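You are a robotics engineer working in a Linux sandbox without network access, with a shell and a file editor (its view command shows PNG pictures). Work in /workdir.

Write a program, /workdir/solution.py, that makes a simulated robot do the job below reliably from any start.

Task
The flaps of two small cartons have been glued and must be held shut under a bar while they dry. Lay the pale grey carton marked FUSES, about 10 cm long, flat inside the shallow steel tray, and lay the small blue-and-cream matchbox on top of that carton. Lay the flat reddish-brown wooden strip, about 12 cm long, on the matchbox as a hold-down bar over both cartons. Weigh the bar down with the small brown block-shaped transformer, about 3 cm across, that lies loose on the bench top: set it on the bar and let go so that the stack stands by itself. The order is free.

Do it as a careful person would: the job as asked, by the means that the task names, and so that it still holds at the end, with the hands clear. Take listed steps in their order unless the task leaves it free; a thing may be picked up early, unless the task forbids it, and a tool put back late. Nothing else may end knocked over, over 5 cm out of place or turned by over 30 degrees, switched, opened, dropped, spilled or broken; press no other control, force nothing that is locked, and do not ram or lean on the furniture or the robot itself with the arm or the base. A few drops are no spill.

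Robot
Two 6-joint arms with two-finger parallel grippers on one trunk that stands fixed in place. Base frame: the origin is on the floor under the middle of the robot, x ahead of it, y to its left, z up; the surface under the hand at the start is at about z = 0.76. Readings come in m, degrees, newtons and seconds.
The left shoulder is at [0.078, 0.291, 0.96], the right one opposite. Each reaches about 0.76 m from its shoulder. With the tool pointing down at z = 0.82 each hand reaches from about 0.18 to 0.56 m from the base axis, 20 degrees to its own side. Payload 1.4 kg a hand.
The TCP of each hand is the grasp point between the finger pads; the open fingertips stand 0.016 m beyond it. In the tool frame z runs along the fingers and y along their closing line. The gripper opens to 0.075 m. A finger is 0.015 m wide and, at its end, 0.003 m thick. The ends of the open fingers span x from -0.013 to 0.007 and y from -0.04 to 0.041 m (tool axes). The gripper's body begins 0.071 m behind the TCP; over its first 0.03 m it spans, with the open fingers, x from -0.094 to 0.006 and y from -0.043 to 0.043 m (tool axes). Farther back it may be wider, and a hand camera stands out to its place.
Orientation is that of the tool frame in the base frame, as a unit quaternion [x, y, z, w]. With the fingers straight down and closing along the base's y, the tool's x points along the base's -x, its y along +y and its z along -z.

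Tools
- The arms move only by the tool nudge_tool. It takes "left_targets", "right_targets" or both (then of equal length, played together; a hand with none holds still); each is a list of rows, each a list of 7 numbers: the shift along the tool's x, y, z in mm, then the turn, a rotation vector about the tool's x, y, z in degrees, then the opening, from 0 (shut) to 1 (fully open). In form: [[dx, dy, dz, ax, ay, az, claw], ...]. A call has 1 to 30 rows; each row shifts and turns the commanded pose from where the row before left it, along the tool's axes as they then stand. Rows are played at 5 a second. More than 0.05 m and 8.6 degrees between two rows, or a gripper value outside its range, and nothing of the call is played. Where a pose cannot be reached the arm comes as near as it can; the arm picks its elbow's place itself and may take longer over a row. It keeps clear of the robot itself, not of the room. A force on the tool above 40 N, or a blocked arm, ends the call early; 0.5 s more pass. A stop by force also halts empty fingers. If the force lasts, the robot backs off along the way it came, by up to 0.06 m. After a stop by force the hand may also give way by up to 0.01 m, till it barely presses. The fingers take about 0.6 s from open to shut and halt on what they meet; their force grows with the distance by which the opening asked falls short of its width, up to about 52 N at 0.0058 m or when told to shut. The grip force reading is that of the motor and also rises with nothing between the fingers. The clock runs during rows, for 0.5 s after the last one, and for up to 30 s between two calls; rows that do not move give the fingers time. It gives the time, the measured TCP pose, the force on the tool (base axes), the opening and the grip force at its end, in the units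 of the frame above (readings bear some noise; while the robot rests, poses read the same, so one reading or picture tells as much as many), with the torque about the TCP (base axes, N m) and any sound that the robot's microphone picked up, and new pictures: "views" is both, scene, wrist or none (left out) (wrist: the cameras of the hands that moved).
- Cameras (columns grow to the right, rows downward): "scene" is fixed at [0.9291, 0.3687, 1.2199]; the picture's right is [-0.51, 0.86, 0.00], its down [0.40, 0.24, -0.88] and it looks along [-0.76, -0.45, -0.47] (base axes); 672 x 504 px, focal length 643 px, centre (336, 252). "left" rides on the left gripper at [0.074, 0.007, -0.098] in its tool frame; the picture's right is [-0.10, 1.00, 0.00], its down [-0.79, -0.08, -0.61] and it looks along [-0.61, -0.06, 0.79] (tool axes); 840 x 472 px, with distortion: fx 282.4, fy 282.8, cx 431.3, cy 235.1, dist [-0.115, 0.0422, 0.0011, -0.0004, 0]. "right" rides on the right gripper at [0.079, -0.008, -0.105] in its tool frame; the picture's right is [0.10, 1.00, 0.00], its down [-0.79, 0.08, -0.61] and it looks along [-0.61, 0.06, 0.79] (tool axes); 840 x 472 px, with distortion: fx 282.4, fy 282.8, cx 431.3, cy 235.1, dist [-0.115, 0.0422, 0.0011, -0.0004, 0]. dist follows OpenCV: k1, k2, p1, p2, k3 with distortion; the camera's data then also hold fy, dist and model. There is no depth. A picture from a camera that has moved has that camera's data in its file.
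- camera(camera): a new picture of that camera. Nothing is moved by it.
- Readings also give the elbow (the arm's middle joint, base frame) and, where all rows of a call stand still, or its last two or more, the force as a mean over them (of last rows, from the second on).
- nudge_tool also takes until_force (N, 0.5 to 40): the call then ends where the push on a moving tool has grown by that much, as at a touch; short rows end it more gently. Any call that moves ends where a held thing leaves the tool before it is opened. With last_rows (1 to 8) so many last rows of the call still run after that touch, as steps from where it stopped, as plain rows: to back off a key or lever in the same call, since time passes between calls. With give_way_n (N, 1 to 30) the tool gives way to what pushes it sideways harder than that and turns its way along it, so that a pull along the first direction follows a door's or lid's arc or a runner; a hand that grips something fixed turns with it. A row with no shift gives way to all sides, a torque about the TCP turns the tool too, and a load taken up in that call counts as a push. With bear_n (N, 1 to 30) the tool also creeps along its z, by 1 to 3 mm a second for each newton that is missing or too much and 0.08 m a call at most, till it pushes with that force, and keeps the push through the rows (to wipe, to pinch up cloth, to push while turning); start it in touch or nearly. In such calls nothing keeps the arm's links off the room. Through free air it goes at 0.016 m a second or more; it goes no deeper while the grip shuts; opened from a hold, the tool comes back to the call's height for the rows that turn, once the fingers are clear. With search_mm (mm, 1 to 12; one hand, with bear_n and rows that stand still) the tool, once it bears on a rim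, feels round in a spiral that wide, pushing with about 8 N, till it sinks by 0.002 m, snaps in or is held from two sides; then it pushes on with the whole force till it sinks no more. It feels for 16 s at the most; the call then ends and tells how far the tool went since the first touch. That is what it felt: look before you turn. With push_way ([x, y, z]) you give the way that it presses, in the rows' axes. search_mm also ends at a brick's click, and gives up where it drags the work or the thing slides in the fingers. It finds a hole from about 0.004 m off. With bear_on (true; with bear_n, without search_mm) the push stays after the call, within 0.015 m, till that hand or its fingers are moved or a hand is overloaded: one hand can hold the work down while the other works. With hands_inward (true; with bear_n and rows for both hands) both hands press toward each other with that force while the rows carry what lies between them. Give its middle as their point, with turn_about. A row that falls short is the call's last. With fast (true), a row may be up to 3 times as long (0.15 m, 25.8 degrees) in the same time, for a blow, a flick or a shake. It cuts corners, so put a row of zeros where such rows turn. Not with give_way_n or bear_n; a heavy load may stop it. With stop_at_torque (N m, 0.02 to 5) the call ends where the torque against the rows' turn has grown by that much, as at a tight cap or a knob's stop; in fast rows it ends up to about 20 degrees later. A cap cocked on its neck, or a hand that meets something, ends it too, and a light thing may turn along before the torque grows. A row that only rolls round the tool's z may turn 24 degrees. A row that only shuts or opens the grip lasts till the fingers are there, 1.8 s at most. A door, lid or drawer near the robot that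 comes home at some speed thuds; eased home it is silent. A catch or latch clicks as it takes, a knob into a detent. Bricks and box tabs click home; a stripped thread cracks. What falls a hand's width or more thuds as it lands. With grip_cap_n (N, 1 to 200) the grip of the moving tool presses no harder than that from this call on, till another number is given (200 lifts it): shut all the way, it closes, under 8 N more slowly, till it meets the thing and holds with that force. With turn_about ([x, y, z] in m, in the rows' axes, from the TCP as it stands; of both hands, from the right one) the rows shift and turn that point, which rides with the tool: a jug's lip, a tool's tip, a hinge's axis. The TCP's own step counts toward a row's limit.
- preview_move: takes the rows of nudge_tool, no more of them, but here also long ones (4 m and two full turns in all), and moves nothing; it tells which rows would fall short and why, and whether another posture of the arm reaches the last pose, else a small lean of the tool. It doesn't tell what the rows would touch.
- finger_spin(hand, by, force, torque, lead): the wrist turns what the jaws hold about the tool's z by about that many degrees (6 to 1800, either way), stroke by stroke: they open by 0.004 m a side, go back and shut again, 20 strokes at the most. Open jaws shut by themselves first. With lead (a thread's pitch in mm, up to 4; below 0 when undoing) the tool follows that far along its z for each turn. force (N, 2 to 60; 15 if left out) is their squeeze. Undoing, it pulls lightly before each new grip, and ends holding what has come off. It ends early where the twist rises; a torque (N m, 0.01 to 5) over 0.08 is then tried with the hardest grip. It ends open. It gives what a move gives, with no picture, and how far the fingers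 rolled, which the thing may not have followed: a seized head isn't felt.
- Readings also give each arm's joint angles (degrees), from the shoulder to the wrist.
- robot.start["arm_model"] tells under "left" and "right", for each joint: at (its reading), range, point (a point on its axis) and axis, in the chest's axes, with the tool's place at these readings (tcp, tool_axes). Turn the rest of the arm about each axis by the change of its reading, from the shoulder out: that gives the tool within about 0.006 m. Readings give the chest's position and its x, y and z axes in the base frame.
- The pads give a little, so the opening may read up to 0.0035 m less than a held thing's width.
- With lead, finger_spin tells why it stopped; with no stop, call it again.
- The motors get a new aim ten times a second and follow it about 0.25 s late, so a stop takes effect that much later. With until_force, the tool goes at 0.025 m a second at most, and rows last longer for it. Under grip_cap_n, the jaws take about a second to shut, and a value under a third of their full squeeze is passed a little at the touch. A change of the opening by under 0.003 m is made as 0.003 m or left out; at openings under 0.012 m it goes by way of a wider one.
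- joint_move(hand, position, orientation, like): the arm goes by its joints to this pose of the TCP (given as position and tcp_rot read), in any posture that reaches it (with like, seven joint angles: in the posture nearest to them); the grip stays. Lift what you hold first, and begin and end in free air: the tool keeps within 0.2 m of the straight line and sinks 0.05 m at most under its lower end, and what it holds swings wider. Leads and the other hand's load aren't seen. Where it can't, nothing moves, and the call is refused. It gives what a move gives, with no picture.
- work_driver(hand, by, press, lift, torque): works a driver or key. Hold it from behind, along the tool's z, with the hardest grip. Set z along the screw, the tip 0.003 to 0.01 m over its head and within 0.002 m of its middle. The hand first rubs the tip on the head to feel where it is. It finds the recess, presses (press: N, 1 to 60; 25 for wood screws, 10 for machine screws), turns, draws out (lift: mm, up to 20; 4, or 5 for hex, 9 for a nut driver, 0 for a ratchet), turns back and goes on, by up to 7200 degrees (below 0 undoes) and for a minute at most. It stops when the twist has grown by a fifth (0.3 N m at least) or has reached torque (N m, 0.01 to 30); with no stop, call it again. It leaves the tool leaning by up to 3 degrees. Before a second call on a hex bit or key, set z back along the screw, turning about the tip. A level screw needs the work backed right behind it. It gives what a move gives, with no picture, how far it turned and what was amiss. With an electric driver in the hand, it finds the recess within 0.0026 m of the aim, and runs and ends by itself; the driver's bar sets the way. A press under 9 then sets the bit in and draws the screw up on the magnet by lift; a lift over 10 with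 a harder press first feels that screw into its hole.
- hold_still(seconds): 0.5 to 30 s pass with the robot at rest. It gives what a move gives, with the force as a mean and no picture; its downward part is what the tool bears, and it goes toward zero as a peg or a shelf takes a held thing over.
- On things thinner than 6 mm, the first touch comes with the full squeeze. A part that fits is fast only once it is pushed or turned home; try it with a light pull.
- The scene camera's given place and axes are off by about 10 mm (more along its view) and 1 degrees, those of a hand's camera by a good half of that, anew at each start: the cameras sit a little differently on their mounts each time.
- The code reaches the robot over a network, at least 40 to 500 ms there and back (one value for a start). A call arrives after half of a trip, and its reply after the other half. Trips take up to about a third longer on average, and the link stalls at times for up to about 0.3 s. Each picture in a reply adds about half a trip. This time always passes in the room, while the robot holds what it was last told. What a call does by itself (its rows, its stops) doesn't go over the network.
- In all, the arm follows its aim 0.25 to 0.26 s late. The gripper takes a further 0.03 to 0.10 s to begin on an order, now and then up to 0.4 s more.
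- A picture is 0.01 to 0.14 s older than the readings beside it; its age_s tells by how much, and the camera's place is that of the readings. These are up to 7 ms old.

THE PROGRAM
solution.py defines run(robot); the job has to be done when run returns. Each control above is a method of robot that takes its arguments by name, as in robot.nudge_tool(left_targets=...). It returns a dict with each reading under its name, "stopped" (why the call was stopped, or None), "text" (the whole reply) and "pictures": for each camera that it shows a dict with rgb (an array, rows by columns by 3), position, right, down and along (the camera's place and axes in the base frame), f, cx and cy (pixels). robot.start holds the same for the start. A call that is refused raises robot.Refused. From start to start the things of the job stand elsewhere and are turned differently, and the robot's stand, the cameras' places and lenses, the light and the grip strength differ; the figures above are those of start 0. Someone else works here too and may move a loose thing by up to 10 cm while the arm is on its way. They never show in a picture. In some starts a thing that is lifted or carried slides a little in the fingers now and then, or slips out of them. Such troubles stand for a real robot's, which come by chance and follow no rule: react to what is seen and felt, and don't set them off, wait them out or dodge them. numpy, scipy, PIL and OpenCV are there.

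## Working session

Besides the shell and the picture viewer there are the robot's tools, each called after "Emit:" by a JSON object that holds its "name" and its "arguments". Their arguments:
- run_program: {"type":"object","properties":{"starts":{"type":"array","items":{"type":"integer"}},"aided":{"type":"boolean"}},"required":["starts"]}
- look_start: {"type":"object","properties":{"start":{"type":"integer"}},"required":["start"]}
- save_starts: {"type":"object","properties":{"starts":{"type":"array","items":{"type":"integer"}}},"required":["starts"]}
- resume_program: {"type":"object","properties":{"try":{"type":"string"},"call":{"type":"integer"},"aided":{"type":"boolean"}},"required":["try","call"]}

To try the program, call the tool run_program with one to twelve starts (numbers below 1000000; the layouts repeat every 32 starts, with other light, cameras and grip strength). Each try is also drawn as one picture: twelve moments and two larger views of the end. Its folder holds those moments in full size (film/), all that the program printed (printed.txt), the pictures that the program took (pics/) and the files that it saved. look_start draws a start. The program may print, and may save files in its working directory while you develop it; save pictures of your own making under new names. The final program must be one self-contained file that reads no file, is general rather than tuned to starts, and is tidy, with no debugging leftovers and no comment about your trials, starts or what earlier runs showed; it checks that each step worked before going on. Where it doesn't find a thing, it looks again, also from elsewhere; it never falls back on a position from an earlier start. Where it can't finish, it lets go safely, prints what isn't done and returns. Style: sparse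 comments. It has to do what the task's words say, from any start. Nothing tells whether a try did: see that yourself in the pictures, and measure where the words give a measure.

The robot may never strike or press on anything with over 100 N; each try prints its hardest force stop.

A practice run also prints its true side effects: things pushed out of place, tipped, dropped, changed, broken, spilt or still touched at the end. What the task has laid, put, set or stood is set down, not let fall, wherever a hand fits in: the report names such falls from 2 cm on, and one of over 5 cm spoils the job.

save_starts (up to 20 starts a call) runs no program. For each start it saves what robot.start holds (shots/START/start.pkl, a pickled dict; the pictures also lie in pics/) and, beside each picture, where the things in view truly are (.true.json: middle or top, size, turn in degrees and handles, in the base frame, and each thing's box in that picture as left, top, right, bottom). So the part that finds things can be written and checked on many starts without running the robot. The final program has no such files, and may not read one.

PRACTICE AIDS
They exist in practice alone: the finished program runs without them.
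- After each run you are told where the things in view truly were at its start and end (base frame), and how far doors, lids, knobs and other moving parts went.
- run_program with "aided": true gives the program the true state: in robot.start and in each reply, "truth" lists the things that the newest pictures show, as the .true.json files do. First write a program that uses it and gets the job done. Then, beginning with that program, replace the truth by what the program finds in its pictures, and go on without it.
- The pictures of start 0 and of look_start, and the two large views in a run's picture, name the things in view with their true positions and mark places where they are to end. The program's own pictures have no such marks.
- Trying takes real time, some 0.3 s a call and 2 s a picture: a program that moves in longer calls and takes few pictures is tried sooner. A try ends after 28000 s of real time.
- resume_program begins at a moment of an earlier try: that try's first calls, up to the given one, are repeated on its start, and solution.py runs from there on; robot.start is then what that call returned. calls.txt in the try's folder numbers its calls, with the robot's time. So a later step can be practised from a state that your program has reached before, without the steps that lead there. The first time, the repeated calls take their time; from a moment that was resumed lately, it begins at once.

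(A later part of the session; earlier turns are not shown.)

```bash
cd /workdir; grep -v "^\[{'name" runs/002_start0/printed.txt | cut -c1-200; ls runs/002_start0 runs/002_start0/pics
```

```text
zero t 0.9 cmd [318.7 -96.8 946.8] err [ 0.  -0.1  0. ] [0. 0. 0.] F [1.0, -0.9, -0.5] [0.01, -0.01, -0.01] 0.075 0.1 None
zero t 1.8 cmd [318.7 -96.8 946.8] err [ 0.  -0.1  0. ] [0. 0. 0.] F [0.4, -0.1, -0.3] [-0.02, -0.01, 0.01] 0.075 0.0 None
time_s: 1.8
left_position: [0.2944, 0.1542, 0.9876]
left_tcp_rot: [0.003, 1.0, -0.004, -0.001]
left_wrist_force: [0.3, -0.8, 0.0]
left_mean force: [-0.1, -0.32, -0.04]
left_ft_torque: [0.01, -0.05, -0.01]
left_finger_gap: 0.075
left_finger_force: 0.1
left_joint angles: [27.4, 9.0, 0.0, 93.2, 77.6, 89.5, 27.1]
left_elbow: [0.1138, 0.2718, 1.2212]
right_position: [0.3187, -0.0969, 0.9468]
right_tcp_rot: [0.0, 1.0, 0.004, 0.0]
right_wrist_force: [0.4, -0.1, -0.3]
right_mean force: [0.22, 0.25, -0.01]
right_ft_torque: [-0.02, -0.01, 0.01]
right_finger_gap: 0.075
right_finger_force: 0.0
right_joint angles: [33.7, 20.4, 0.0, 88.0, 71.4, 89.6, 33.7]
right_elbow: [0.1529, -0.238, 1.208]
right joints allow a turn about the tool's z of: [80.0, -160.0]
chest position: [0.0001, -0.0, 0.9598]
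chest axes: [[1.0, 0.0, 0.0], [0.0, 1.0, 0.0], [0.0, 0.0, 1.0]]
dict_keys(['stopped', 'text', 'time_s', 'left_position', 'left_tcp_rot', 'left_wrist_force', 'left_mean force', 'left_ft_torque', 'left_finger_gap', 'left_finger_force', 'left_joint angles', 'left_elb
move t 3.6 cmd [360. -30. 880.] err [-1.4 -3.2  4.2] [0.1 0.2 0.1] F [-7.1, -6.5, -1.0] [0.0, 0.03, 0.07] 0.075 0.0 None
time_s: 3.6
left_position: [0.2944, 0.1542, 0.9876]
left_tcp_rot: [0.003, 1.0, -0.004, -0.001]
left_wrist_force: [-0.3, -0.2, 0.5]
left_ft_torque: [0.0, 0.0, 0.0]
left_finger_gap: 0.075
left_finger_force: 0.0
left_joint angles: [27.4, 9.0, 0.0, 93.2, 77.6, 89.5, 27.1]
left_elbow: [0.1138, 0.2718, 1.2212]
right_position: [0.3586, -0.0332, 0.8842]
right_tcp_rot: [-0.001, 1.0, 0.001, -0.002]
right_wrist_force: [-7.1, -6.5, -1.0]
right_ft_torque: [0.0, 0.03, 0.07]
right_finger_gap: 0.075
right_finger_force: 0.0
right_joint angles: [37.9, 38.9, 0.0, 74.3, 66.9, 89.8, 37.7]
right_elbow: [0.2071, -0.186, 1.165]
right joints allow a turn about the tool's z of: [80.0, -90.0]
chest position: [0.0001, -0.0, 0.9598]
chest axes: [[1.0, 0.0, 0.0], [0.0, 1.0, 0.0], [0.0, 0.0, 1.0]]
zero t 4.9 cmd [360. -30. 880.] err [-1.3 -3.1  4.3] [0.2 0.2 0.1] F [-3.7, -4.0, -0.4] [0.01, 0.06, 0.02] 0.075 0.0 None
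zero t 5.8 cmd [360. -30. 880.] err [-1.2 -3.1  4.3] [0.2 0.2 0.1] F [-4.3, -3.1, -0.3] [0.02, 0.05, 0.04] 0.075 0.0 None
(2, 0, 0) t 6.8 cmd [362. -30. 880.] err [-1.6 -2.3  3.2] [0.2 0.1 0. ] F [-7.8, -5.4, -1.2] [0.04, 0.0, 0.04] 0.075 0.0 None
(2, 0, 0) t 7.8 cmd [364. -30. 880.] err [-2.1 -1.4  3.4] [ 0.3 -0.1  0.1] F [-7.5, -6.4, -0.6] [0.06, 0.0, 0.03] 0.075 0.0 None
(2, 0, 0) t 8.8 cmd [366. -30. 880.] err [-1.1  0.6  3. ] [ 0.5 -0.2  0. ] F [-5.1, -3.8, -0.5] [0.0, 0.0, -0.04] 0.075 0.1 None
(2, 0, 0) t 9.8 cmd [368. -30. 880.] err [-1.2  1.   2.7] [ 0.5 -0.3  0. ] F [-4.3, -2.0, -1.0] [0.06, 0.0, -0.05] 0.075 0.1 None
(-2, 0, 0) t 10.7 cmd [366. -30. 880.] err [0.6 1.3 2.8] [ 0.5 -0.3  0. ] F [-1.6, 0.2, 0.2] [0.07, -0.02, -0.01] 0.075 0.0 None
(-2, 0, 0) t 11.7 cmd [364. -30. 880.] err [0.9 1.3 1.8] [ 0.3 -0.1  0.1] F [4.1, 2.9, 1.4] [0.03, 0.08, 0.01] 0.075 0.0 None
(-2, 0, 0) t 12.6 cmd [362. -30. 880.] err [ 0.7  0.3 -0.3] [0.1 0.3 0.1] F [3.4, 2.0, -0.6] [0.03, 0.05, 0.06] 0.075 0.1 None
(-2, 0, 0) t 13.6 cmd [360. -30. 880.] err [-0.8 -0.4 -2.8] [-0.3  0.7  0.1] F [3.2, 2.0, -1.1] [-0.02, 0.05, 0.03] 0.075 0.0 None
(-2, 0, 0) t 14.6 cmd [358. -30. 880.] err [-0.2 -0.2 -4. ] [-0.3  0.8  0.1] F [5.4, 2.3, -1.4] [0.03, 0.02, 0.02] 0.075 0.0 None
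(0, 2, 0) t 15.5 cmd [358. -28. 880.] err [-0.5 -1.7 -3.7] [-0.3  0.8  0.1] F [2.0, 0.2, -0.4] [0.0, 0.03, 0.05] 0.075 0.1 None
(0, 2, 0) t 16.5 cmd [358. -26. 880.] err [-1.4 -2.2 -3.8] [-0.3  0.8  0.1] F [-1.9, -0.8, -1.2] [0.02, 0.03, 0.02] 0.075 0.0 None
(0, 2, 0) t 17.5 cmd [358. -24. 880.] err [-0.2 -2.  -1.9] [0.  0.3 0. ] F [-1.9, -1.9, -0.7] [0.02, -0.02, 0.05] 0.075 0.0 None
(0, 2, 0) t 18.4 cmd [358. -22. 880.] err [-0.9 -1.2 -0.6] [0.1 0.3 0.1] F [-1.3, -3.0, -0.4] [0.05, 0.01, 0.04] 0.075 0.0 None
(0, -2, 0) t 19.4 cmd [358. -24. 880.] err [0.3 0.9 0.5] [0.2 0.1 0. ] F [0.2, -0.1, -0.4] [0.04, -0.01, 0.0] 0.075 0.1 None
(0, -2, 0) t 20.4 cmd [358. -26. 880.] err [0.7 2.2 0.4] [ 0.2  0.1 -0.1] F [3.2, 0.9, -0.4] [0.01, 0.05, 0.02] 0.075 0.1 None
(0, -2, 0) t 21.4 cmd [358. -28. 880.] err [-1.8  0.5 -3.7] [-0.3  0.7  0. ] F [3.9, 3.6, 0.1] [0.01, 0.02, -0.05] 0.075 0.0 None
(0, -2, 0) t 22.4 cmd [358. -30. 880.] err [-1.6  1.6 -3.9] [-0.3  0.7  0. ] F [6.1, 6.2, -0.8] [0.0, 0.04, -0.08] 0.075 0.0 None
(0, -2, 0) t 23.4 cmd [358. -32. 880.] err [-2.3  1.5 -4.6] [-0.3  0.8  0. ] F [4.9, 3.3, 0.6] [-0.03, 0.05, -0.07] 0.075 0.0 None
(0, 0, 2) t 24.4 cmd [358. -32. 882.] err [-1.9  0.9 -5.8] [-0.3  0.8  0. ] F [3.2, 2.1, -1.0] [0.03, 0.03, -0.07] 0.075 0.0 None
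(0, 0, 2) t 25.4 cmd [358. -32. 884.] err [-3.1  0.1 -7. ] [-0.5  1.   0. ] F [0.5, 0.3, -2.8] [0.05, -0.01, -0.05] 0.075 0.1 None
(0, 0, 2) t 26.3 cmd [358. -32. 886.] err [-3.2 -0.1 -7.9] [-0.5  1.   0. ] F [0.1, 2.0, -2.5] [0.06, -0.03, -0.02] 0.075 0.1 None
(0, 0, 2) t 27.3 cmd [358. -32. 888.] err [-3.2 -0.1 -7.8] [-0.5  1.   0. ] F [-0.7, 0.8, -2.5] [0.04, 0.01, -0.02] 0.075 0.1 None
(0, 0, 2) t 28.3 cmd [358. -32. 890.] err [-2.9 -0.1 -7.5] [-0.5  1.  -0.1] F [0.3, 0.8, -2.0] [0.01, 0.02, -0.04] 0.075 0.1 None
(0, 0, 2) t 29.2 cmd [358. -32. 892.] err [-2.4  0.  -7.6] [-0.5  0.9 -0.1] F [0.4, 1.0, -2.3] [0.04, 0.01, 0.02] 0.075 0.1 None
(0, 0, -2) t 30.2 cmd [358. -32. 890.] err [-2.1  0.3 -5.4] [-0.3  0.8 -0.1] F [4.9, 4.0, -2.3] [-0.02, 0.06, -0.06] 0.075 0.1 None
(0, 0, -2) t 31.2 cmd [358. -32. 888.] err [-1.6  0.9 -3.7] [-0.3  0.7 -0.1] F [4.0, 2.4, 0.1] [-0.01, 0.06, -0.02] 0.075 0.0 None
(0, 0, -2) t 32.2 cmd [358. -32. 886.] err [-1.4  1.1 -3.2] [-0.2  0.6 -0.1] F [3.4, 2.8, 0.6] [-0.01, 0.04, -0.03] 0.075 0.1 None
(0, 0, -2) t 33.2 cmd [358. -32. 884.] err [-1.2  1.1 -2.5] [-0.2  0.5 -0.1] F [0.2, 0.3, 0.2] [0.02, 0.07, -0.03] 0.075 0.1 None
(0, 0, -2) t 34.2 cmd [358. -32. 882.] err [-0.9  1.3 -0.9] [-0.1  0.5 -0.1] F [2.3, 2.5, -0.2] [0.0, 0.06, -0.01] 0.075 0.0 None
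(0, 0, -2) t 35.2 cmd [358. -32. 880.] err [-0.8  1.9 -0.3] [ 0.   0.3 -0.1] F [5.3, 4.5, 0.5] [0.0, 0.08, -0.02] 0.075 0.0 None
(0, 0, -2) t 36.1 cmd [358. -32. 878.] err [-1.3  1.2 -0.6] [-0.1  0.5 -0.1] F [2.6, 2.4, 0.7] [-0.01, 0.02, -0.03] 0.075 0.1 None
(0, 0, -2) t 37.1 cmd [358. -32. 876.] err [-0.6  1.6  0.4] [ 0.1  0.2 -0.1] F [2.4, 2.3, 1.1] [0.01, 0.09, -0.02] 0.075 0.2 None
down t 38.7 cmd [360. -30. 800.] err [-0.1  2.8  6. ] [ 0.6 -0.5 -0.1] F [-4.6, -2.5, 2.1] [-0.02, 0.04, -0.03] 0.075 0.0 None
press t 39.7 cmd [360. -30. 797.] err [0.6 3.  6.1] [ 0.6 -0.6  0. ] F [-0.3, 0.2, 1.3] [-0.02, 0.04, -0.04] 0.075 0.0 None
press t 40.7 cmd [360. -30. 794.] err [1.  3.1 6.2] [ 0.6 -0.5  0. ] F [-0.3, 0.1, 1.4] [-0.02, 0.0, -0.04] 0.075 0.0 None
press t 41.6 cmd [360. -30. 791.] err [0.5 2.8 5.8] [ 0.6 -0.5  0. ] F [0.7, 2.0, 1.6] [-0.01, 0.08, -0.07] 0.075 0.0 None
press t 42.6 cmd [360. -30. 788.] err [1.1 3.4 6.2] [ 0.6 -0.6  0. ] F [2.2, 2.5, 0.9] [-0.02, 0.08, -0.02] 0.075 0.1 None
press t 43.6 cmd [360. -30. 785.] err [0.9 3.2 6.5] [ 0.6 -0.5  0. ] F [2.1, 2.5, 0.6] [-0.01, 0.05, -0.04] 0.075 0.0 None
press t 44.6 cmd [360. -30. 782.] err [0.6 2.5 5.6] [ 0.6 -0.5  0. ] F [-0.1, 1.3, 1.3] [-0.02, 0.06, -0.05] 0.075 0.0 None
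press t 45.5 cmd [360. -30. 779.] err [0.9 2.8 6.4] [ 0.5 -0.5  0. ] F [-4.2, -3.5, 2.4] [0.01, 0.04, -0.02] 0.075 0.1 None
press t 46.5 cmd [360. -30. 776.] err [1.  2.9 5.2] [ 0.5 -0.3  0. ] F [-1.0, 1.0, 1.0] [0.0, 0.04, -0.05] 0.075 0.1 None
press t 47.5 cmd [360. -30. 773.] err [0.5 2.7 5.8] [ 0.5 -0.3  0. ] F [-3.0, -2.2, 1.8] [0.05, 0.05, -0.01] 0.075 0.0 None
press t 48.4 cmd [360. -30. 770.] err [0.9 2.6 8.2] [ 0.5 -0.3  0. ] F [-1.3, -0.6, 2.5] [-0.03, 0.0, 0.02] 0.075 0.0 None
press t 49.4 cmd [360. -30. 767.] err [ 0.8  2.7 11. ] [ 0.5 -0.3  0. ] F [-0.3, 0.6, 4.0] [-0.17, -0.03, -0.01] 0.075 0.1 None
press t 50.4 cmd [360. -30. 764.] err [ 0.9  2.7 13.9] [ 0.5 -0.3  0. ] F [-1.6, -0.8, 5.3] [-0.18, -0.07, -0.01] 0.075 0.2 None
press t 51.4 cmd [360. -30. 761.] err [ 0.8  2.7 16.7] [ 0.5 -0.3  0. ] F [-0.7, -0.7, 7.7] [-0.3, -0.03, -0.04] 0.075 0.0 None
press t 52.4 cmd [360. -30. 758.] err [ 0.8  2.7 19.7] [ 0.5 -0.3  0. ] F [-2.0, -0.8, 6.9] [-0.3, -0.03, 0.02] 0.075 0.0 None
press t 53.4 cmd [360. -30. 755.] err [ 0.6  2.8 22.3] [ 0.5 -0.3  0. ] F [-2.1, -1.7, 10.7] [-0.32, -0.02, -0.03] 0.075 0.0 None
press t 54.4 cmd [360. -30. 752.] err [ 0.6  2.8 25.1] [ 0.5 -0.3  0. ] F [-4.4, -4.4, 10.4] [-0.32, -0.1, -0.08] 0.075 0.1 None
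press t 55.3 cmd [360. -30. 749.] err [ 0.5  2.8 28.1] [ 0.5 -0.3  0. ] F [-2.4, -1.1, 11.7] [-0.4, -0.03, -0.01] 0.075 0.0 None
press t 56.3 cmd [360. -30. 746.] err [ 0.5  2.9 30.9] [ 0.5 -0.3  0. ] F [-2.5, -0.3, 11.4] [-0.44, -0.07, -0.04] 0.075 0.0 None
up t 57.7 cmd [360. -30. 820.] err [-3.6 -1.5 -5.2] [-0.3  0.7  0. ] F [3.0, 1.5, -3.2] [0.07, -0.07, 0.0] 0.075 0.1 None
until t 58.8 cmd [360. -30. 750.] err [-2.2 -0.9 64.1] [-0.1  0.5  0. ] F [1.1, 0.7, -0.4] [-0.02, 0.04, -0.01] 0.075 0.1 stopped in row 1 (right hand): the force on the tool changed by as much as was
time_s: 58.8
left_position: [0.2944, 0.1541, 0.9876]
left_tcp_rot: [0.003, 1.0, -0.004, -0.001]
left_wrist_force: [-0.2, 0.1, 0.7]
left_ft_torque: [-0.01, -0.01, -0.02]
left_finger_gap: 0.075
left_finger_force: 0.0
left_joint angles: [27.4, 9.0, 0.0, 93.2, 77.6, 89.5, 27.1]
left_elbow: [0.1138, 0.2718, 1.2212]
right_position: [0.3578, -0.0309, 0.8141]
right_tcp_rot: [0.0, 1.0, -0.001, -0.004]
right_wrist_force: [1.1, 0.7, -0.4]
right_ft_torque: [-0.02, 0.04, -0.01]
right_finger_gap: 0.075
right_finger_force: 0.1
right_joint angles: [38.1, 44.0, 0.0, 82.1, 54.3, 89.8, 38.1]
right_elbow: [0.2201, -0.1741, 1.1499]
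right joints allow a turn about the tool's z of: [80.0, -160.0]
chest position: [0.0001, -0.0, 0.9598]
chest axes: [[1.0, 0.0, 0.0], [0.0, 1.0, 0.0], [0.0, 0.0, 1.0]]
stopped in row 1 (right hand): the force on the tool changed by as much as was asked; the commanded pose now lies on the row's line, as far along as the tool got
zero t 59.8 cmd [360. -30. 750.] err [-2.2 -1.  64.1] [-0.1  0.5  0. ] F [-0.3, -0.6, 0.3] [0.01, 0.04, 0.01] 0.075 0.1 None
up t 61.2 cmd [360. -30. 800.] err [-2.4 -1.3 58. ] [-0.5  0.9  0.1] F [-0.5, -0.9, -1.7] [0.0, -0.01, 0.01] 0.075 0.1 None
right hand would fall short: row 1 (row 1: joint 4 at its end (1 is at the shoulder); short by 0.306 m and 0.0 degrees; no clear posture reaches the last pose from here) dict_keys(['stopped', 'text', 
taken dict_keys(['stopped', 'text', 'taken', 'truth', 'pictures'])
g0.8 t 63.0 cmd [360. -30. 800.] err [-2.  -0.9 58.7] [-0.3  0.7  0.1] F [2.5, 1.5, -0.5] [0.03, 0.02, 0.01] 0.06 0.2 None
g0.6 t 64.3 cmd [360. -30. 800.] err [-1.5 -0.6 59.7] [-0.2  0.6  0.1] F [3.8, 2.9, -2.0] [0.01, -0.01, -0.02] 0.045 0.0 None
g0.4 t 65.6 cmd [360. -30. 800.] err [-2.1 -1.1 59.8] [-0.3  0.7  0.1] F [0.6, 1.5, -0.5] [0.05, -0.03, -0.03] 0.03 0.0 None
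g0.2 t 66.9 cmd [360. -30. 800.] err [-1.7 -0.7 59.9] [-0.2  0.6  0.1] F [3.2, 2.7, 0.1] [-0.05, 0.02, 0.01] 0.015 0.1 None
g0 t 68.2 cmd [360. -30. 800.] err [-2.  -1.3 60. ] [-0.3  0.7  0.1] F [-0.4, -0.2, -1.2] [0.01, -0.03, -0.01] 0.0 39.9 None
g1 t 69.9 cmd [360. -30. 800.] err [-1.6 -0.8 60.2] [-0.2  0.6  0. ] F [3.8, 3.7, -0.5] [-0.01, 0.04, 0.01] 0.075 0.1 None
runs/002_start0:
calls.txt
film
film.png
pics
printed.txt
solution.py

runs/002_start0/pics:
000_left.json
000_left.png
000_right.json
000_right.png
000_scene.json
000_scene.png
003_right.json
003_right.png
003_scene.json
003_scene.png
072_right.json
072_right.png
073_right.json
073_right.png
074_right.json
074_right.png
075_right.json
075_right.png
076_right.json
076_right.png
078_right.json
078_right.png
079_right.json
079_right.png
```

```bash
cd /workdir; python3 - <<'E'
from PIL import Image
W=Image.new('RGB',(840*2,472*2))
for i,n in enumerate(['003_right','072_right','075_right','078_right']):
    W.paste(Image.open(f'runs/002_start0/pics/{n}.png').point(lambda v:int((v/255)**.8*255)),(840*(i%2),472*(i//2)))
W.save('out/w.png')
E
cat runs/002_start0/calls.txt | head -5
```

```text
1 0.9 s nudge_tool
2 1.8 s nudge_tool
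3 3.6 s nudge_tool
4 4.9 s nudge_tool
5 5.8 s nudge_tool
```

View /workdir/out/w.png

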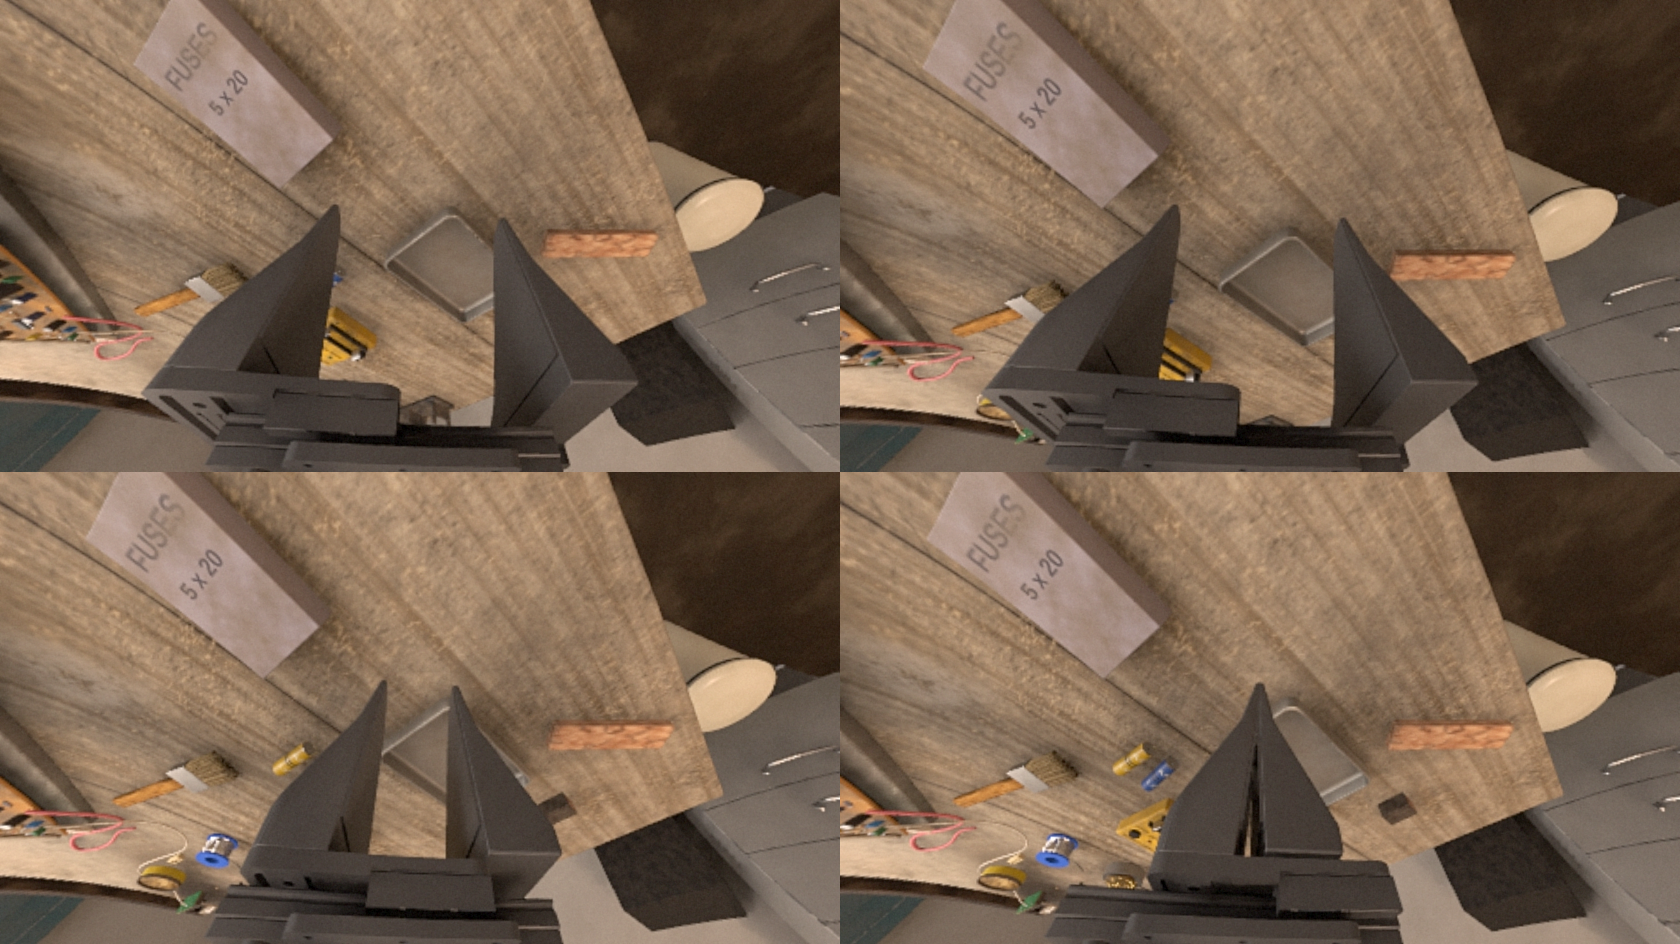

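```bash
cd /workdir; df -h /workdir | tail -1; cat > dev/tri.py <<'E'
import pickle,numpy as np
np.set_printoptions(precision=3,suppress=True)
def ray(s,u,v):
    p=pickle.load(open(f'/workdir/shots/{s}/start.pkl','rb'))['pictures']['scene']
    d=p['along']+p['right']*(u-p['cx'])/p['f']+p['down']*(v-p['cy'])/p['f'];return p['position'],d/np.linalg.norm(d)
def tri(obs):
    A=0;b=0
    for o in obs:
        c,d=ray(*o);M=np.eye(3)-np.outer(d,d);A=A+M;b=b+M@c
    return np.linalg.solve(A,b)
print('R top',tri([(7,115,238),(0,183,143),(12,150,179),(6,197,206),(11,250,242),(2,358,198),(1,149,217)]))
print('R bot',tri([(7,117,273),(0,186,177),(12,153,217),(6,198,236),(11,252,272),(2,358,228),(1,151,256)]))
print('L top',tri([(7,583,249),(3,657,209),(4,553,175),(10,571,146),(9,442,177),(15,418,146),(8,409,174)]))
print('L bot',tri([(7,581,281),(3,650,251),(4,549,213),(10,567,185),(9,441,204),(15,416,184),(8,408,204)]))
E
python3 dev/tri.py
python3 - <<'E'
from PIL import Image
import numpy as np,cv2
W=Image.new('RGB',(1500,900))
for i,n in enumerate(['072_right','078_right']):
    a=Image.open(f'/workdir/runs/002_start0/pics/{n}.png').point(lambda v:int(min(1,(v/200))**.7*255))
    if i==0: W.paste(a.crop((130,180,660,472)).resize((1060,584),Image.BICUBIC),(0,0)); W.paste(a.crop((310,195,360,245)).resize((300,300),Image.BICUBIC),(0,590));W.paste(a.crop((480,205,530,255)).resize((300,300),Image.BICUBIC),(310,590))
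    else: W.paste(a.crop((370,195,480,420)).resize((440,900),Image.BICUBIC),(1060,0))
W.save('/workdir/out/a.png')
E
```

```text
/dev/vda        252G  1.5G   80G   2% /
R top [ 0.15  -0.439  0.853]
R bot [ 0.148 -0.441  0.787]
L top [0.174 0.428 0.866]
L bot [0.176 0.429 0.804]
```

View /workdir/out/a.png

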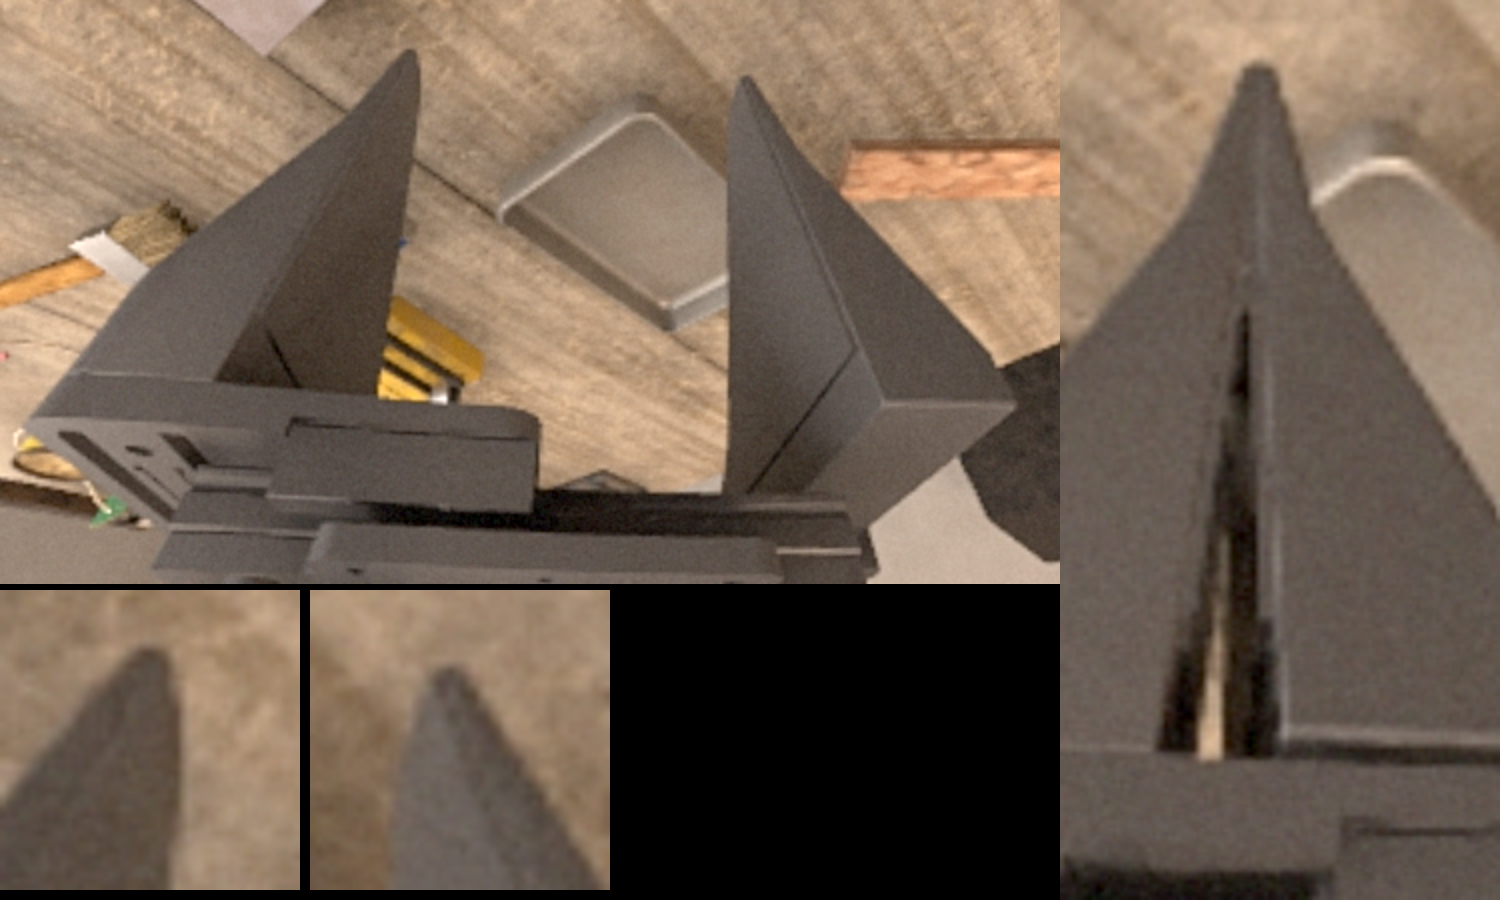

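```bash
cd /workdir; cat > dev/lab.py <<'E'
import pickle,json,numpy as np,cv2
from scipy.spatial.transform import Rotation as Ro
from scipy.optimize import least_squares
np.set_printoptions(precision=1,suppress=True,linewidth=170)
NAMES={'fuse box':'carton','parts tray':'tray','matchbox':'matchbox','wooden offcut':'strip','small transformer':'transformer'}
def rz(a): c,s=np.cos(a),np.sin(a); return np.array([[c,-s,0],[s,c,0],[0,0,1.]])
def proj(pic,R,p,P):
    c=(P-p)@R; x,y=c[...,0]/c[...,2],c[...,1]/c[...,2]
    if 'dist' in pic:
        k1,k2,p1,p2,_=pic['dist'];r=x*x+y*y;k=1+k1*r+k2*r*r
        x,y=x*k+2*p1*x*y+p2*(r+2*x*x),y*k+p1*(r+2*y*y)+2*p2*x*y
    return np.stack([x*pic['f']+pic['cx'],y*pic.get('fy',pic['f'])+pic['cy']],-1)
SG=np.array([[i,j,k] for i in(-1,1) for j in(-1,1) for k in(-1,1)])
def corners(t): return (SG*np.array(t['size'])/2)@rz(np.radians(t['yaw'])).T+t['centre']
def fitbox(pic,things):
    R0=np.array([pic['right'],pic['down'],pic['along']]).T;p0=np.array(pic['position']);H,W=pic['rgb'].shape[:2]
    ts=[t for t in things if t['name'] in NAMES and 'box' in t]
    def res(x):
        R=Ro.from_rotvec(x[:3]).as_matrix()@R0;r=[x[:3]/.06*.3,x[3:]/.012*.3]
        for t in ts:
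            uv=proj(pic,R,p0+x[3:],corners(t));b=np.array(t['box'],float)
            e=np.r_[uv.min(0),uv.max(0)]-b
            e[(b<=0)|(b>=[9e9,9e9,W-1,H-1])]=0
            r.append(e*(.3 if t['name']=='parts tray' else 1))
        return np.concatenate(r)
    s=least_squares(res,np.zeros(6),loss='soft_l1',x_scale=.01)
    return Ro.from_rotvec(s.x[:3]).as_matrix()@R0,p0+s.x[3:],s.x,np.sqrt(np.mean(s.fun[6:]**2)) if ts else 9,len(ts)
if __name__=='__main__':
    for s in range(20):
        d=pickle.load(open(f'/workdir/shots/{s}/start.pkl','rb'));o=''
        for c in ['scene','left','right']:
            th=json.load(open(f'/workdir/shots/{s}/pics/000_{c}.true.json'))['things']
            R,p,x,e,n=fitbox(d['pictures'][c],th)
            o+=f" {c[0]} n{n} {np.degrees(x[:3])} {x[3:]*1e3} e{e:.1f} |"
        print(s,o)
E
python3 dev/lab.py
```

```text
0  s n5 [ 0.5 -0.6  1.6] [ 0.7 -1.6 10.8] e0.9 | l n5 [ 0.  -2.4  1.8] [-28.7  -8.1  10.2] e1.0 | r n5 [ 1.5  0.2 -2.5] [ -2.5   6.6 -11.9] e3.4 |
1  s n5 [-0.8 -0.3 -0.8] [ 1.6 -4.4 -0.9] e1.0 | l n5 [-0.8 -0.   1.4] [-3.6 -3.6 -6. ] e2.0 | r n4 [-0.1 -3.6  0.4] [-13.7   2.2  -7.1] e0.9 |
2  s n5 [-1.3 -1.7 -0.1] [ 3.7 24.2  3.8] e1.5 | l n5 [ 2.8 -1.6  2.2] [-10.2  -6.8 -14.5] e0.8 | r n4 [ -6.9 -14.    0.4] [-66.5  29.7 -29.8] e9.8 |
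3  s n5 [ 0.8 -0.  -0.6] [-17.8 -10.   -1.1] e0.9 | l n5 [ 0.2 -1.   0.3] [-3.5 -4.9  9. ] e1.8 | r n4 [-0.8  1.6  1. ] [11.3 -0.4 -2.3] e0.6 |
4  s n5 [ 0.6 -0.4 -1.5] [-6.6 -5.7  4.1] e0.9 | l n5 [ 1.9  2.7 -0.4] [ 6.9  0.3 -1.7] e1.7 | r n4 [ 3.3 -4.2  5.5] [ -7.6  -9.1 -11.5] e0.9 |
5  s n5 [ 0.5 -0.7 -0.9] [ 21.7 -16.4  11.1] e1.0 | l n5 [-2.   1.9  0.3] [0.7 8.9 2.6] e1.1 | r n4 [ 1.1 -1.4  4.4] [ -8.6 -12.9  -6.6] e3.3 |
6  s n5 [ 0.8  0.3 -0.5] [8.8 4.6 2.3] e0.6 | l n5 [-1.  -2.5  0.7] [ -8.2   5.2 -10.6] e2.0 | r n5 [ 0.3 -1.2  5.6] [-4.8 -5.1  2.7] e8.2 |
7  s n5 [ 0.8 -0.1 -0.2] [-7.8 -4.5 -3.9] e0.8 | l n5 [1.  0.3 2.4] [-11.5  -2.4   1.2] e1.0 | r n4 [ 1.3 -8.4  1.8] [-31.4   0.7 -15.8] e4.9 |
8  s n5 [-1.   0.4  1.3] [10.2  7.1 -8.9] e0.4 | l n5 [-1.1 -3.3  2.4] [-11.5   0.8 -15.5] e4.6 | r n5 [ 1.9 -3.   1.4] [-8.3 -5.8  2.9] e0.7 |
9  s n5 [0.9 0.1 0.1] [ 17.4 -17.3  -2.7] e0.9 | l n5 [0.5 2.  0.2] [-1.5 19.9 -5.7] e3.6 | r n5 [-0.6 -2.1  2.6] [-6.3 -2.   1.9] e2.7 |
10  s n5 [-0.4  0.   0.9] [-4.2 -5.  -7.4] e0.8 | l n4 [ 3.8  0.8 -0.5] [ 5.1 -4.  11.7] e0.9 | r n4 [ 2.9 -6.3 -2.5] [-29.9   8.4  -4.2] e0.9 |
11  s n5 [-0.7  0.9  0.4] [-17.2   1.6   5.1] e0.5 | l n5 [-1.7 -1.5  1.2] [ -9.7 -12.5   5.7] e6.1 | r n4 [-5.   1.2  2.4] [-0.5 -6.8 -9.7] e4.1 |
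12  s n5 [ 0.7 -0.9  0.3] [20.1  1.9 14.1] e0.8 | l n5 [-1.1 -3.9  1.7] [-12.8  -1.4  -2.2] e1.1 | r n4 [-2.1 -0.1  1.4] [ 1.3 -7.1 -6.6] e1.1 |
13  s n5 [ 0.2 -0.9 -0.8] [10.6 -5.5 18.2] e0.9 | l n5 [-1.  -4.7 -0.9] [-14.5  -3.6  -5.4] e2.1 | r n4 [-0.9 -2.4  1.5] [-9.2 -7.1 -7.3] e3.7 |
14  s n5 [ 0.5 -0.7  0.3] [ 1.5 -4.9  7.7] e0.5 | l n5 [-1.2 -0.7  3.5] [-13.1  -5.8  -4.5] e1.0 | r n4 [ 1.  -5.5 -0. ] [-12.6   4.2 -19.8] e1.8 |
15  s n5 [ 0.9 -0.   0.6] [ 10.1  -6.2 -16.1] e0.7 | l n5 [ 2.9 -0.  -2.3] [-14.5   1.    9.5] e2.1 | r n4 [ 4.2 -1.6  1.9] [-15.9   5.3  14.5] e3.2 |
16  s n5 [ 0.   0.2 -1. ] [-19.5  -9.1  -2.4] e1.0 | l n5 [ 0.6  0.3 -1.3] [-1.9 -1.4 -6.6] e1.6 | r n5 [-0.2 -1.6 -2.9] [-4.   2.7 -8.1] e0.9 |
17  s n5 [ 0.6 -0.5 -0.2] [15.4 -2.2 15.1] e0.5 | l n5 [ 2.   3.3 -1.4] [7.5 8.3 2. ] e1.0 | r n5 [0.1 0.9 4.3] [  2.6 -15.    5.1] e1.3 |
18  s n5 [-0.7  0.3  0.2] [-23.3  -8.6  -6.5] e0.7 | l n5 [2.3 0.1 2.2] [ 11.1   1.6 -12. ] e3.5 | r n4 [ 3.1 -3.  -2.2] [ -7.7  -6.8 -10. ] e2.9 |
19  s n5 [ 1.4  0.6 -0.8] [10.9  9.  -2.8] e0.6 | l n5 [ 2.  1. -1.] [-4.5 -4.7 10. ] e4.1 | r n5 [ 3.  -0.8  2.3] [-18.6 -23.3  17.8] e1.2 |
```

```bash
cd /workdir; cat > dev/col.py <<'E'
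import sys;sys.path.insert(0,'/workdir/dev')
from lab import *
np.set_printoptions(precision=2,suppress=True,linewidth=200)
def feat(rgb):
    l=np.log(rgb.astype(np.float32)+6);return np.stack([l.mean(-1),l[...,0]-l[...,1],(l[...,0]+l[...,1])/2-l[...,2]],-1)
crops=[]
for s in range(20):
  d=pickle.load(open(f'/workdir/shots/{s}/start.pkl','rb'))
  for c in ['scene']:
    pic=d['pictures'][c];th=json.load(open(f'/workdir/shots/{s}/pics/000_{c}.true.json'))['things']
    R,p,x,e,n=fitbox(pic,th);F=feat(cv2.GaussianBlur(pic['rgb'],(0,0),.7))
    def samp(P):
        uv=proj(pic,R,p,P).astype(np.float32);return cv2.remap(F,uv[None,:,0],uv[None,:,1],cv2.INTER_LINEAR)[0]
    T={NAMES[t['name']]:t for t in th if t['name'] in NAMES}
    c0=np.array(T['tray']['centre']);g=np.random.default_rng(0).uniform(-1,1,(2000,3))
    B=samp(np.c_[c0[0]+g[:,0]*.15,c0[1]-.05+g[:,1]*.15,np.full(2000,.76)]);b=np.median(B,0)
    o=f'{s:2d} bench {b} sd {1.48*np.median(abs(B-b),0)}'
    row=[]
    for n in ['carton','tray','matchbox','strip','transformer']:
        t=T[n];q=g*[.4,.4,0]+[0,0,.5 if n!='tray' else -.4]
        S=samp((q*t['size'])@rz(np.radians(t['yaw'])).T+t['centre'])-b
        if n=='matchbox': o+=f" mb {np.median(S[q[:,1]>.1],0)} {np.median(S[q[:,1]<-.2],0)}"
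        else: o+=f" {n[:4]} {np.median(S,0)}"
        uv=proj(pic,R,p,np.array(t['centre']));k=75 if n in('carton','tray','strip') else 35
        im=cv2.getRectSubPix(pic['rgb'],(2*k,int(k*4/3)),tuple(map(float,uv)));row.append(cv2.resize(im,(360,240),interpolation=cv2.INTER_CUBIC))
    print(o)
    if s in(2,5,6,11,17): crops.append(np.hstack(row))
cv2.imwrite('/workdir/out/a.png',(255*np.minimum(1,np.vstack(crops)/220)**.85).astype(np.uint8)[...,::-1])
E
python3 dev/col.py
```

```text
 0 bench [4.66 0.13 0.27] sd [0.19 0.03 0.05] cart [ 0.36 -0.07 -0.21] tray [ 0.08 -0.07 -0.13] mb [ 0.16 -0.29 -0.33] [ 0.49 -0.07 -0.11] stri [0.22 0.2  0.25] tran [-0.48  0.02 -0.02]
 1 bench [4.91 0.19 0.39] sd [0.24 0.04 0.06] cart [ 0.36 -0.06 -0.21] tray [-0.01 -0.06 -0.12] mb [ 0.19 -0.25 -0.33] [ 0.36 -0.07 -0.13] stri [0.1  0.18 0.2 ] tran [-0.53  0.04 -0.01]
 2 bench [4.74 0.15 0.26] sd [0.33 0.02 0.04] cart [ 0.53 -0.07 -0.18] tray [ 0.08 -0.07 -0.12] mb [ 0.51 -0.16 -0.23] [ 0.58 -0.08 -0.14] stri [0.12 0.22 0.28] tran [ 0.03 -0.06 -0.15]
 3 bench [4.8  0.21 0.37] sd [0.19 0.03 0.05] cart [ 0.16 -0.04 -0.18] tray [ 0.08 -0.05 -0.11] mb [ 0.06 -0.27 -0.31] [ 0.31 -0.06 -0.1 ] stri [-0.02  0.2   0.23] tran [-0.61  0.02 -0.03]
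 4 bench [4.43 0.1  0.22] sd [0.42 0.06 0.1 ] cart [ 0.45 -0.02 -0.17] tray [ 0.24 -0.04 -0.08] mb [ 0.25 -0.29 -0.31] [ 0.53 -0.04 -0.08] stri [0.26 0.21 0.25] tran [-0.34  0.03 -0.01]
 5 bench [4.53 0.23 0.39] sd [0.21 0.03 0.05] cart [ 0.23 -0.03 -0.17] tray [ 0.16 -0.06 -0.12] mb [ 0.17 -0.29 -0.33] [ 0.42 -0.06 -0.1 ] stri [0.06 0.2  0.23] tran [-0.47  0.02 -0.04]
 6 bench [4.59 0.12 0.24] sd [0.24 0.02 0.03] cart [ 0.3  -0.05 -0.17] tray [-0.32 -0.05 -0.09] mb [ 0.19 -0.23 -0.29] [ 0.46 -0.07 -0.12] stri [0.04 0.2  0.24] tran [-0.26 -0.04 -0.12]
 7 bench [4.8  0.14 0.25] sd [0.27 0.03 0.05] cart [ 0.33 -0.04 -0.18] tray [-0.22 -0.03 -0.07] mb [ 0.01 -0.29 -0.33] [ 0.28 -0.06 -0.09] stri [0.15 0.2  0.24] tran [-0.62  0.04  0.02]
 8 bench [4.55 0.15 0.32] sd [0.2  0.03 0.05] cart [ 0.23 -0.04 -0.18] tray [ 0.14 -0.06 -0.11] mb [ 0.18 -0.29 -0.33] [ 0.42 -0.08 -0.12] stri [0.12 0.19 0.22] tran [-0.52  0.02 -0.02]
 9 bench [4.77 0.17 0.32] sd [0.17 0.03 0.04] cart [ 0.15 -0.04 -0.19] tray [ 0.02 -0.04 -0.1 ] mb [ 0.13 -0.28 -0.33] [ 0.41 -0.08 -0.13] stri [0.01 0.18 0.19] tran [-0.53  0.02 -0.02]
10 bench [4.76 0.2  0.39] sd [0.32 0.05 0.09] cart [ 0.09 -0.02 -0.19] tray [ 0.23 -0.03 -0.07] mb [ 0.03 -0.25 -0.29] [ 0.33 -0.05 -0.09] stri [0.3  0.19 0.25] tran [-0.26  0.03 -0.01]
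11 bench [4.74 0.14 0.24] sd [0.18 0.02 0.03] cart [ 0.64 -0.09 -0.21] tray [ 0.12 -0.07 -0.14] mb [ 0.38 -0.19 -0.26] [ 0.55 -0.08 -0.14] stri [0.05 0.2  0.24] tran [-0.07 -0.06 -0.16]
12 bench [4.84 0.09 0.22] sd [0.16 0.02 0.03] cart [ 0.15 -0.04 -0.18] tray [ 0.11 -0.07 -0.14] mb [-0.11 -0.29 -0.33] [ 0.2  -0.05 -0.09] stri [0.05 0.2  0.24] tran [-0.67  0.03 -0.02]
13 bench [4.53 0.18 0.36] sd [0.34 0.04 0.09] cart [ 0.36 -0.05 -0.2 ] tray [-0.01 -0.06 -0.12] mb [ 0.16 -0.27 -0.32] [ 0.45 -0.07 -0.11] stri [0.2  0.19 0.21] tran [-0.51  0.04 -0.01]
14 bench [4.69 0.16 0.36] sd [0.21 0.03 0.05] cart [ 0.24 -0.05 -0.2 ] tray [-0.04 -0.06 -0.13] mb [ 0.07 -0.28 -0.32] [ 0.38 -0.07 -0.11] stri [0.07 0.19 0.22] tran [-0.59  0.02 -0.02]
15 bench [4.74 0.19 0.32] sd [0.27 0.04 0.08] cart [ 0.18 -0.03 -0.17] tray [ 0.31 -0.03 -0.05] mb [ 0.07 -0.27 -0.32] [ 0.37 -0.06 -0.1 ] stri [0.23 0.2  0.26] tran [-0.33  0.04  0.01]
16 bench [4.72 0.18 0.39] sd [0.37 0.06 0.12] cart [ 0.38 -0.03 -0.17] tray [ 0.14 -0.05 -0.12] mb [ 0.3  -0.28 -0.31] [ 0.51 -0.05 -0.08] stri [0.15 0.21 0.23] tran [-0.33  0.03 -0.02]
17 bench [4.6  0.18 0.35] sd [0.18 0.02 0.04] cart [ 0.23 -0.03 -0.19] tray [-0.06 -0.06 -0.12] mb [ 0.08 -0.31 -0.34] [ 0.38 -0.07 -0.11] stri [0.1  0.2  0.23] tran [-0.67  0.03 -0.02]
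18 bench [5.07 0.14 0.25] sd [0.19 0.02 0.04] cart [ 0.42 -0.07 -0.19] tray [ 0.44 -0.11 -0.18] mb [ 0.07 -0.2  -0.26] [ 0.3  -0.06 -0.11] stri [0.05 0.2  0.25] tran [-0.42 -0.01 -0.09]
19 bench [4.76 0.16 0.33] sd [0.19 0.03 0.05] cart [ 0.32 -0.07 -0.23] tray [ 0.11 -0.1  -0.2 ] mb [ 0.16 -0.3  -0.37] [ 0.36 -0.07 -0.13] stri [0.12 0.19 0.24] tran [-0.51  0.01 -0.05]
```

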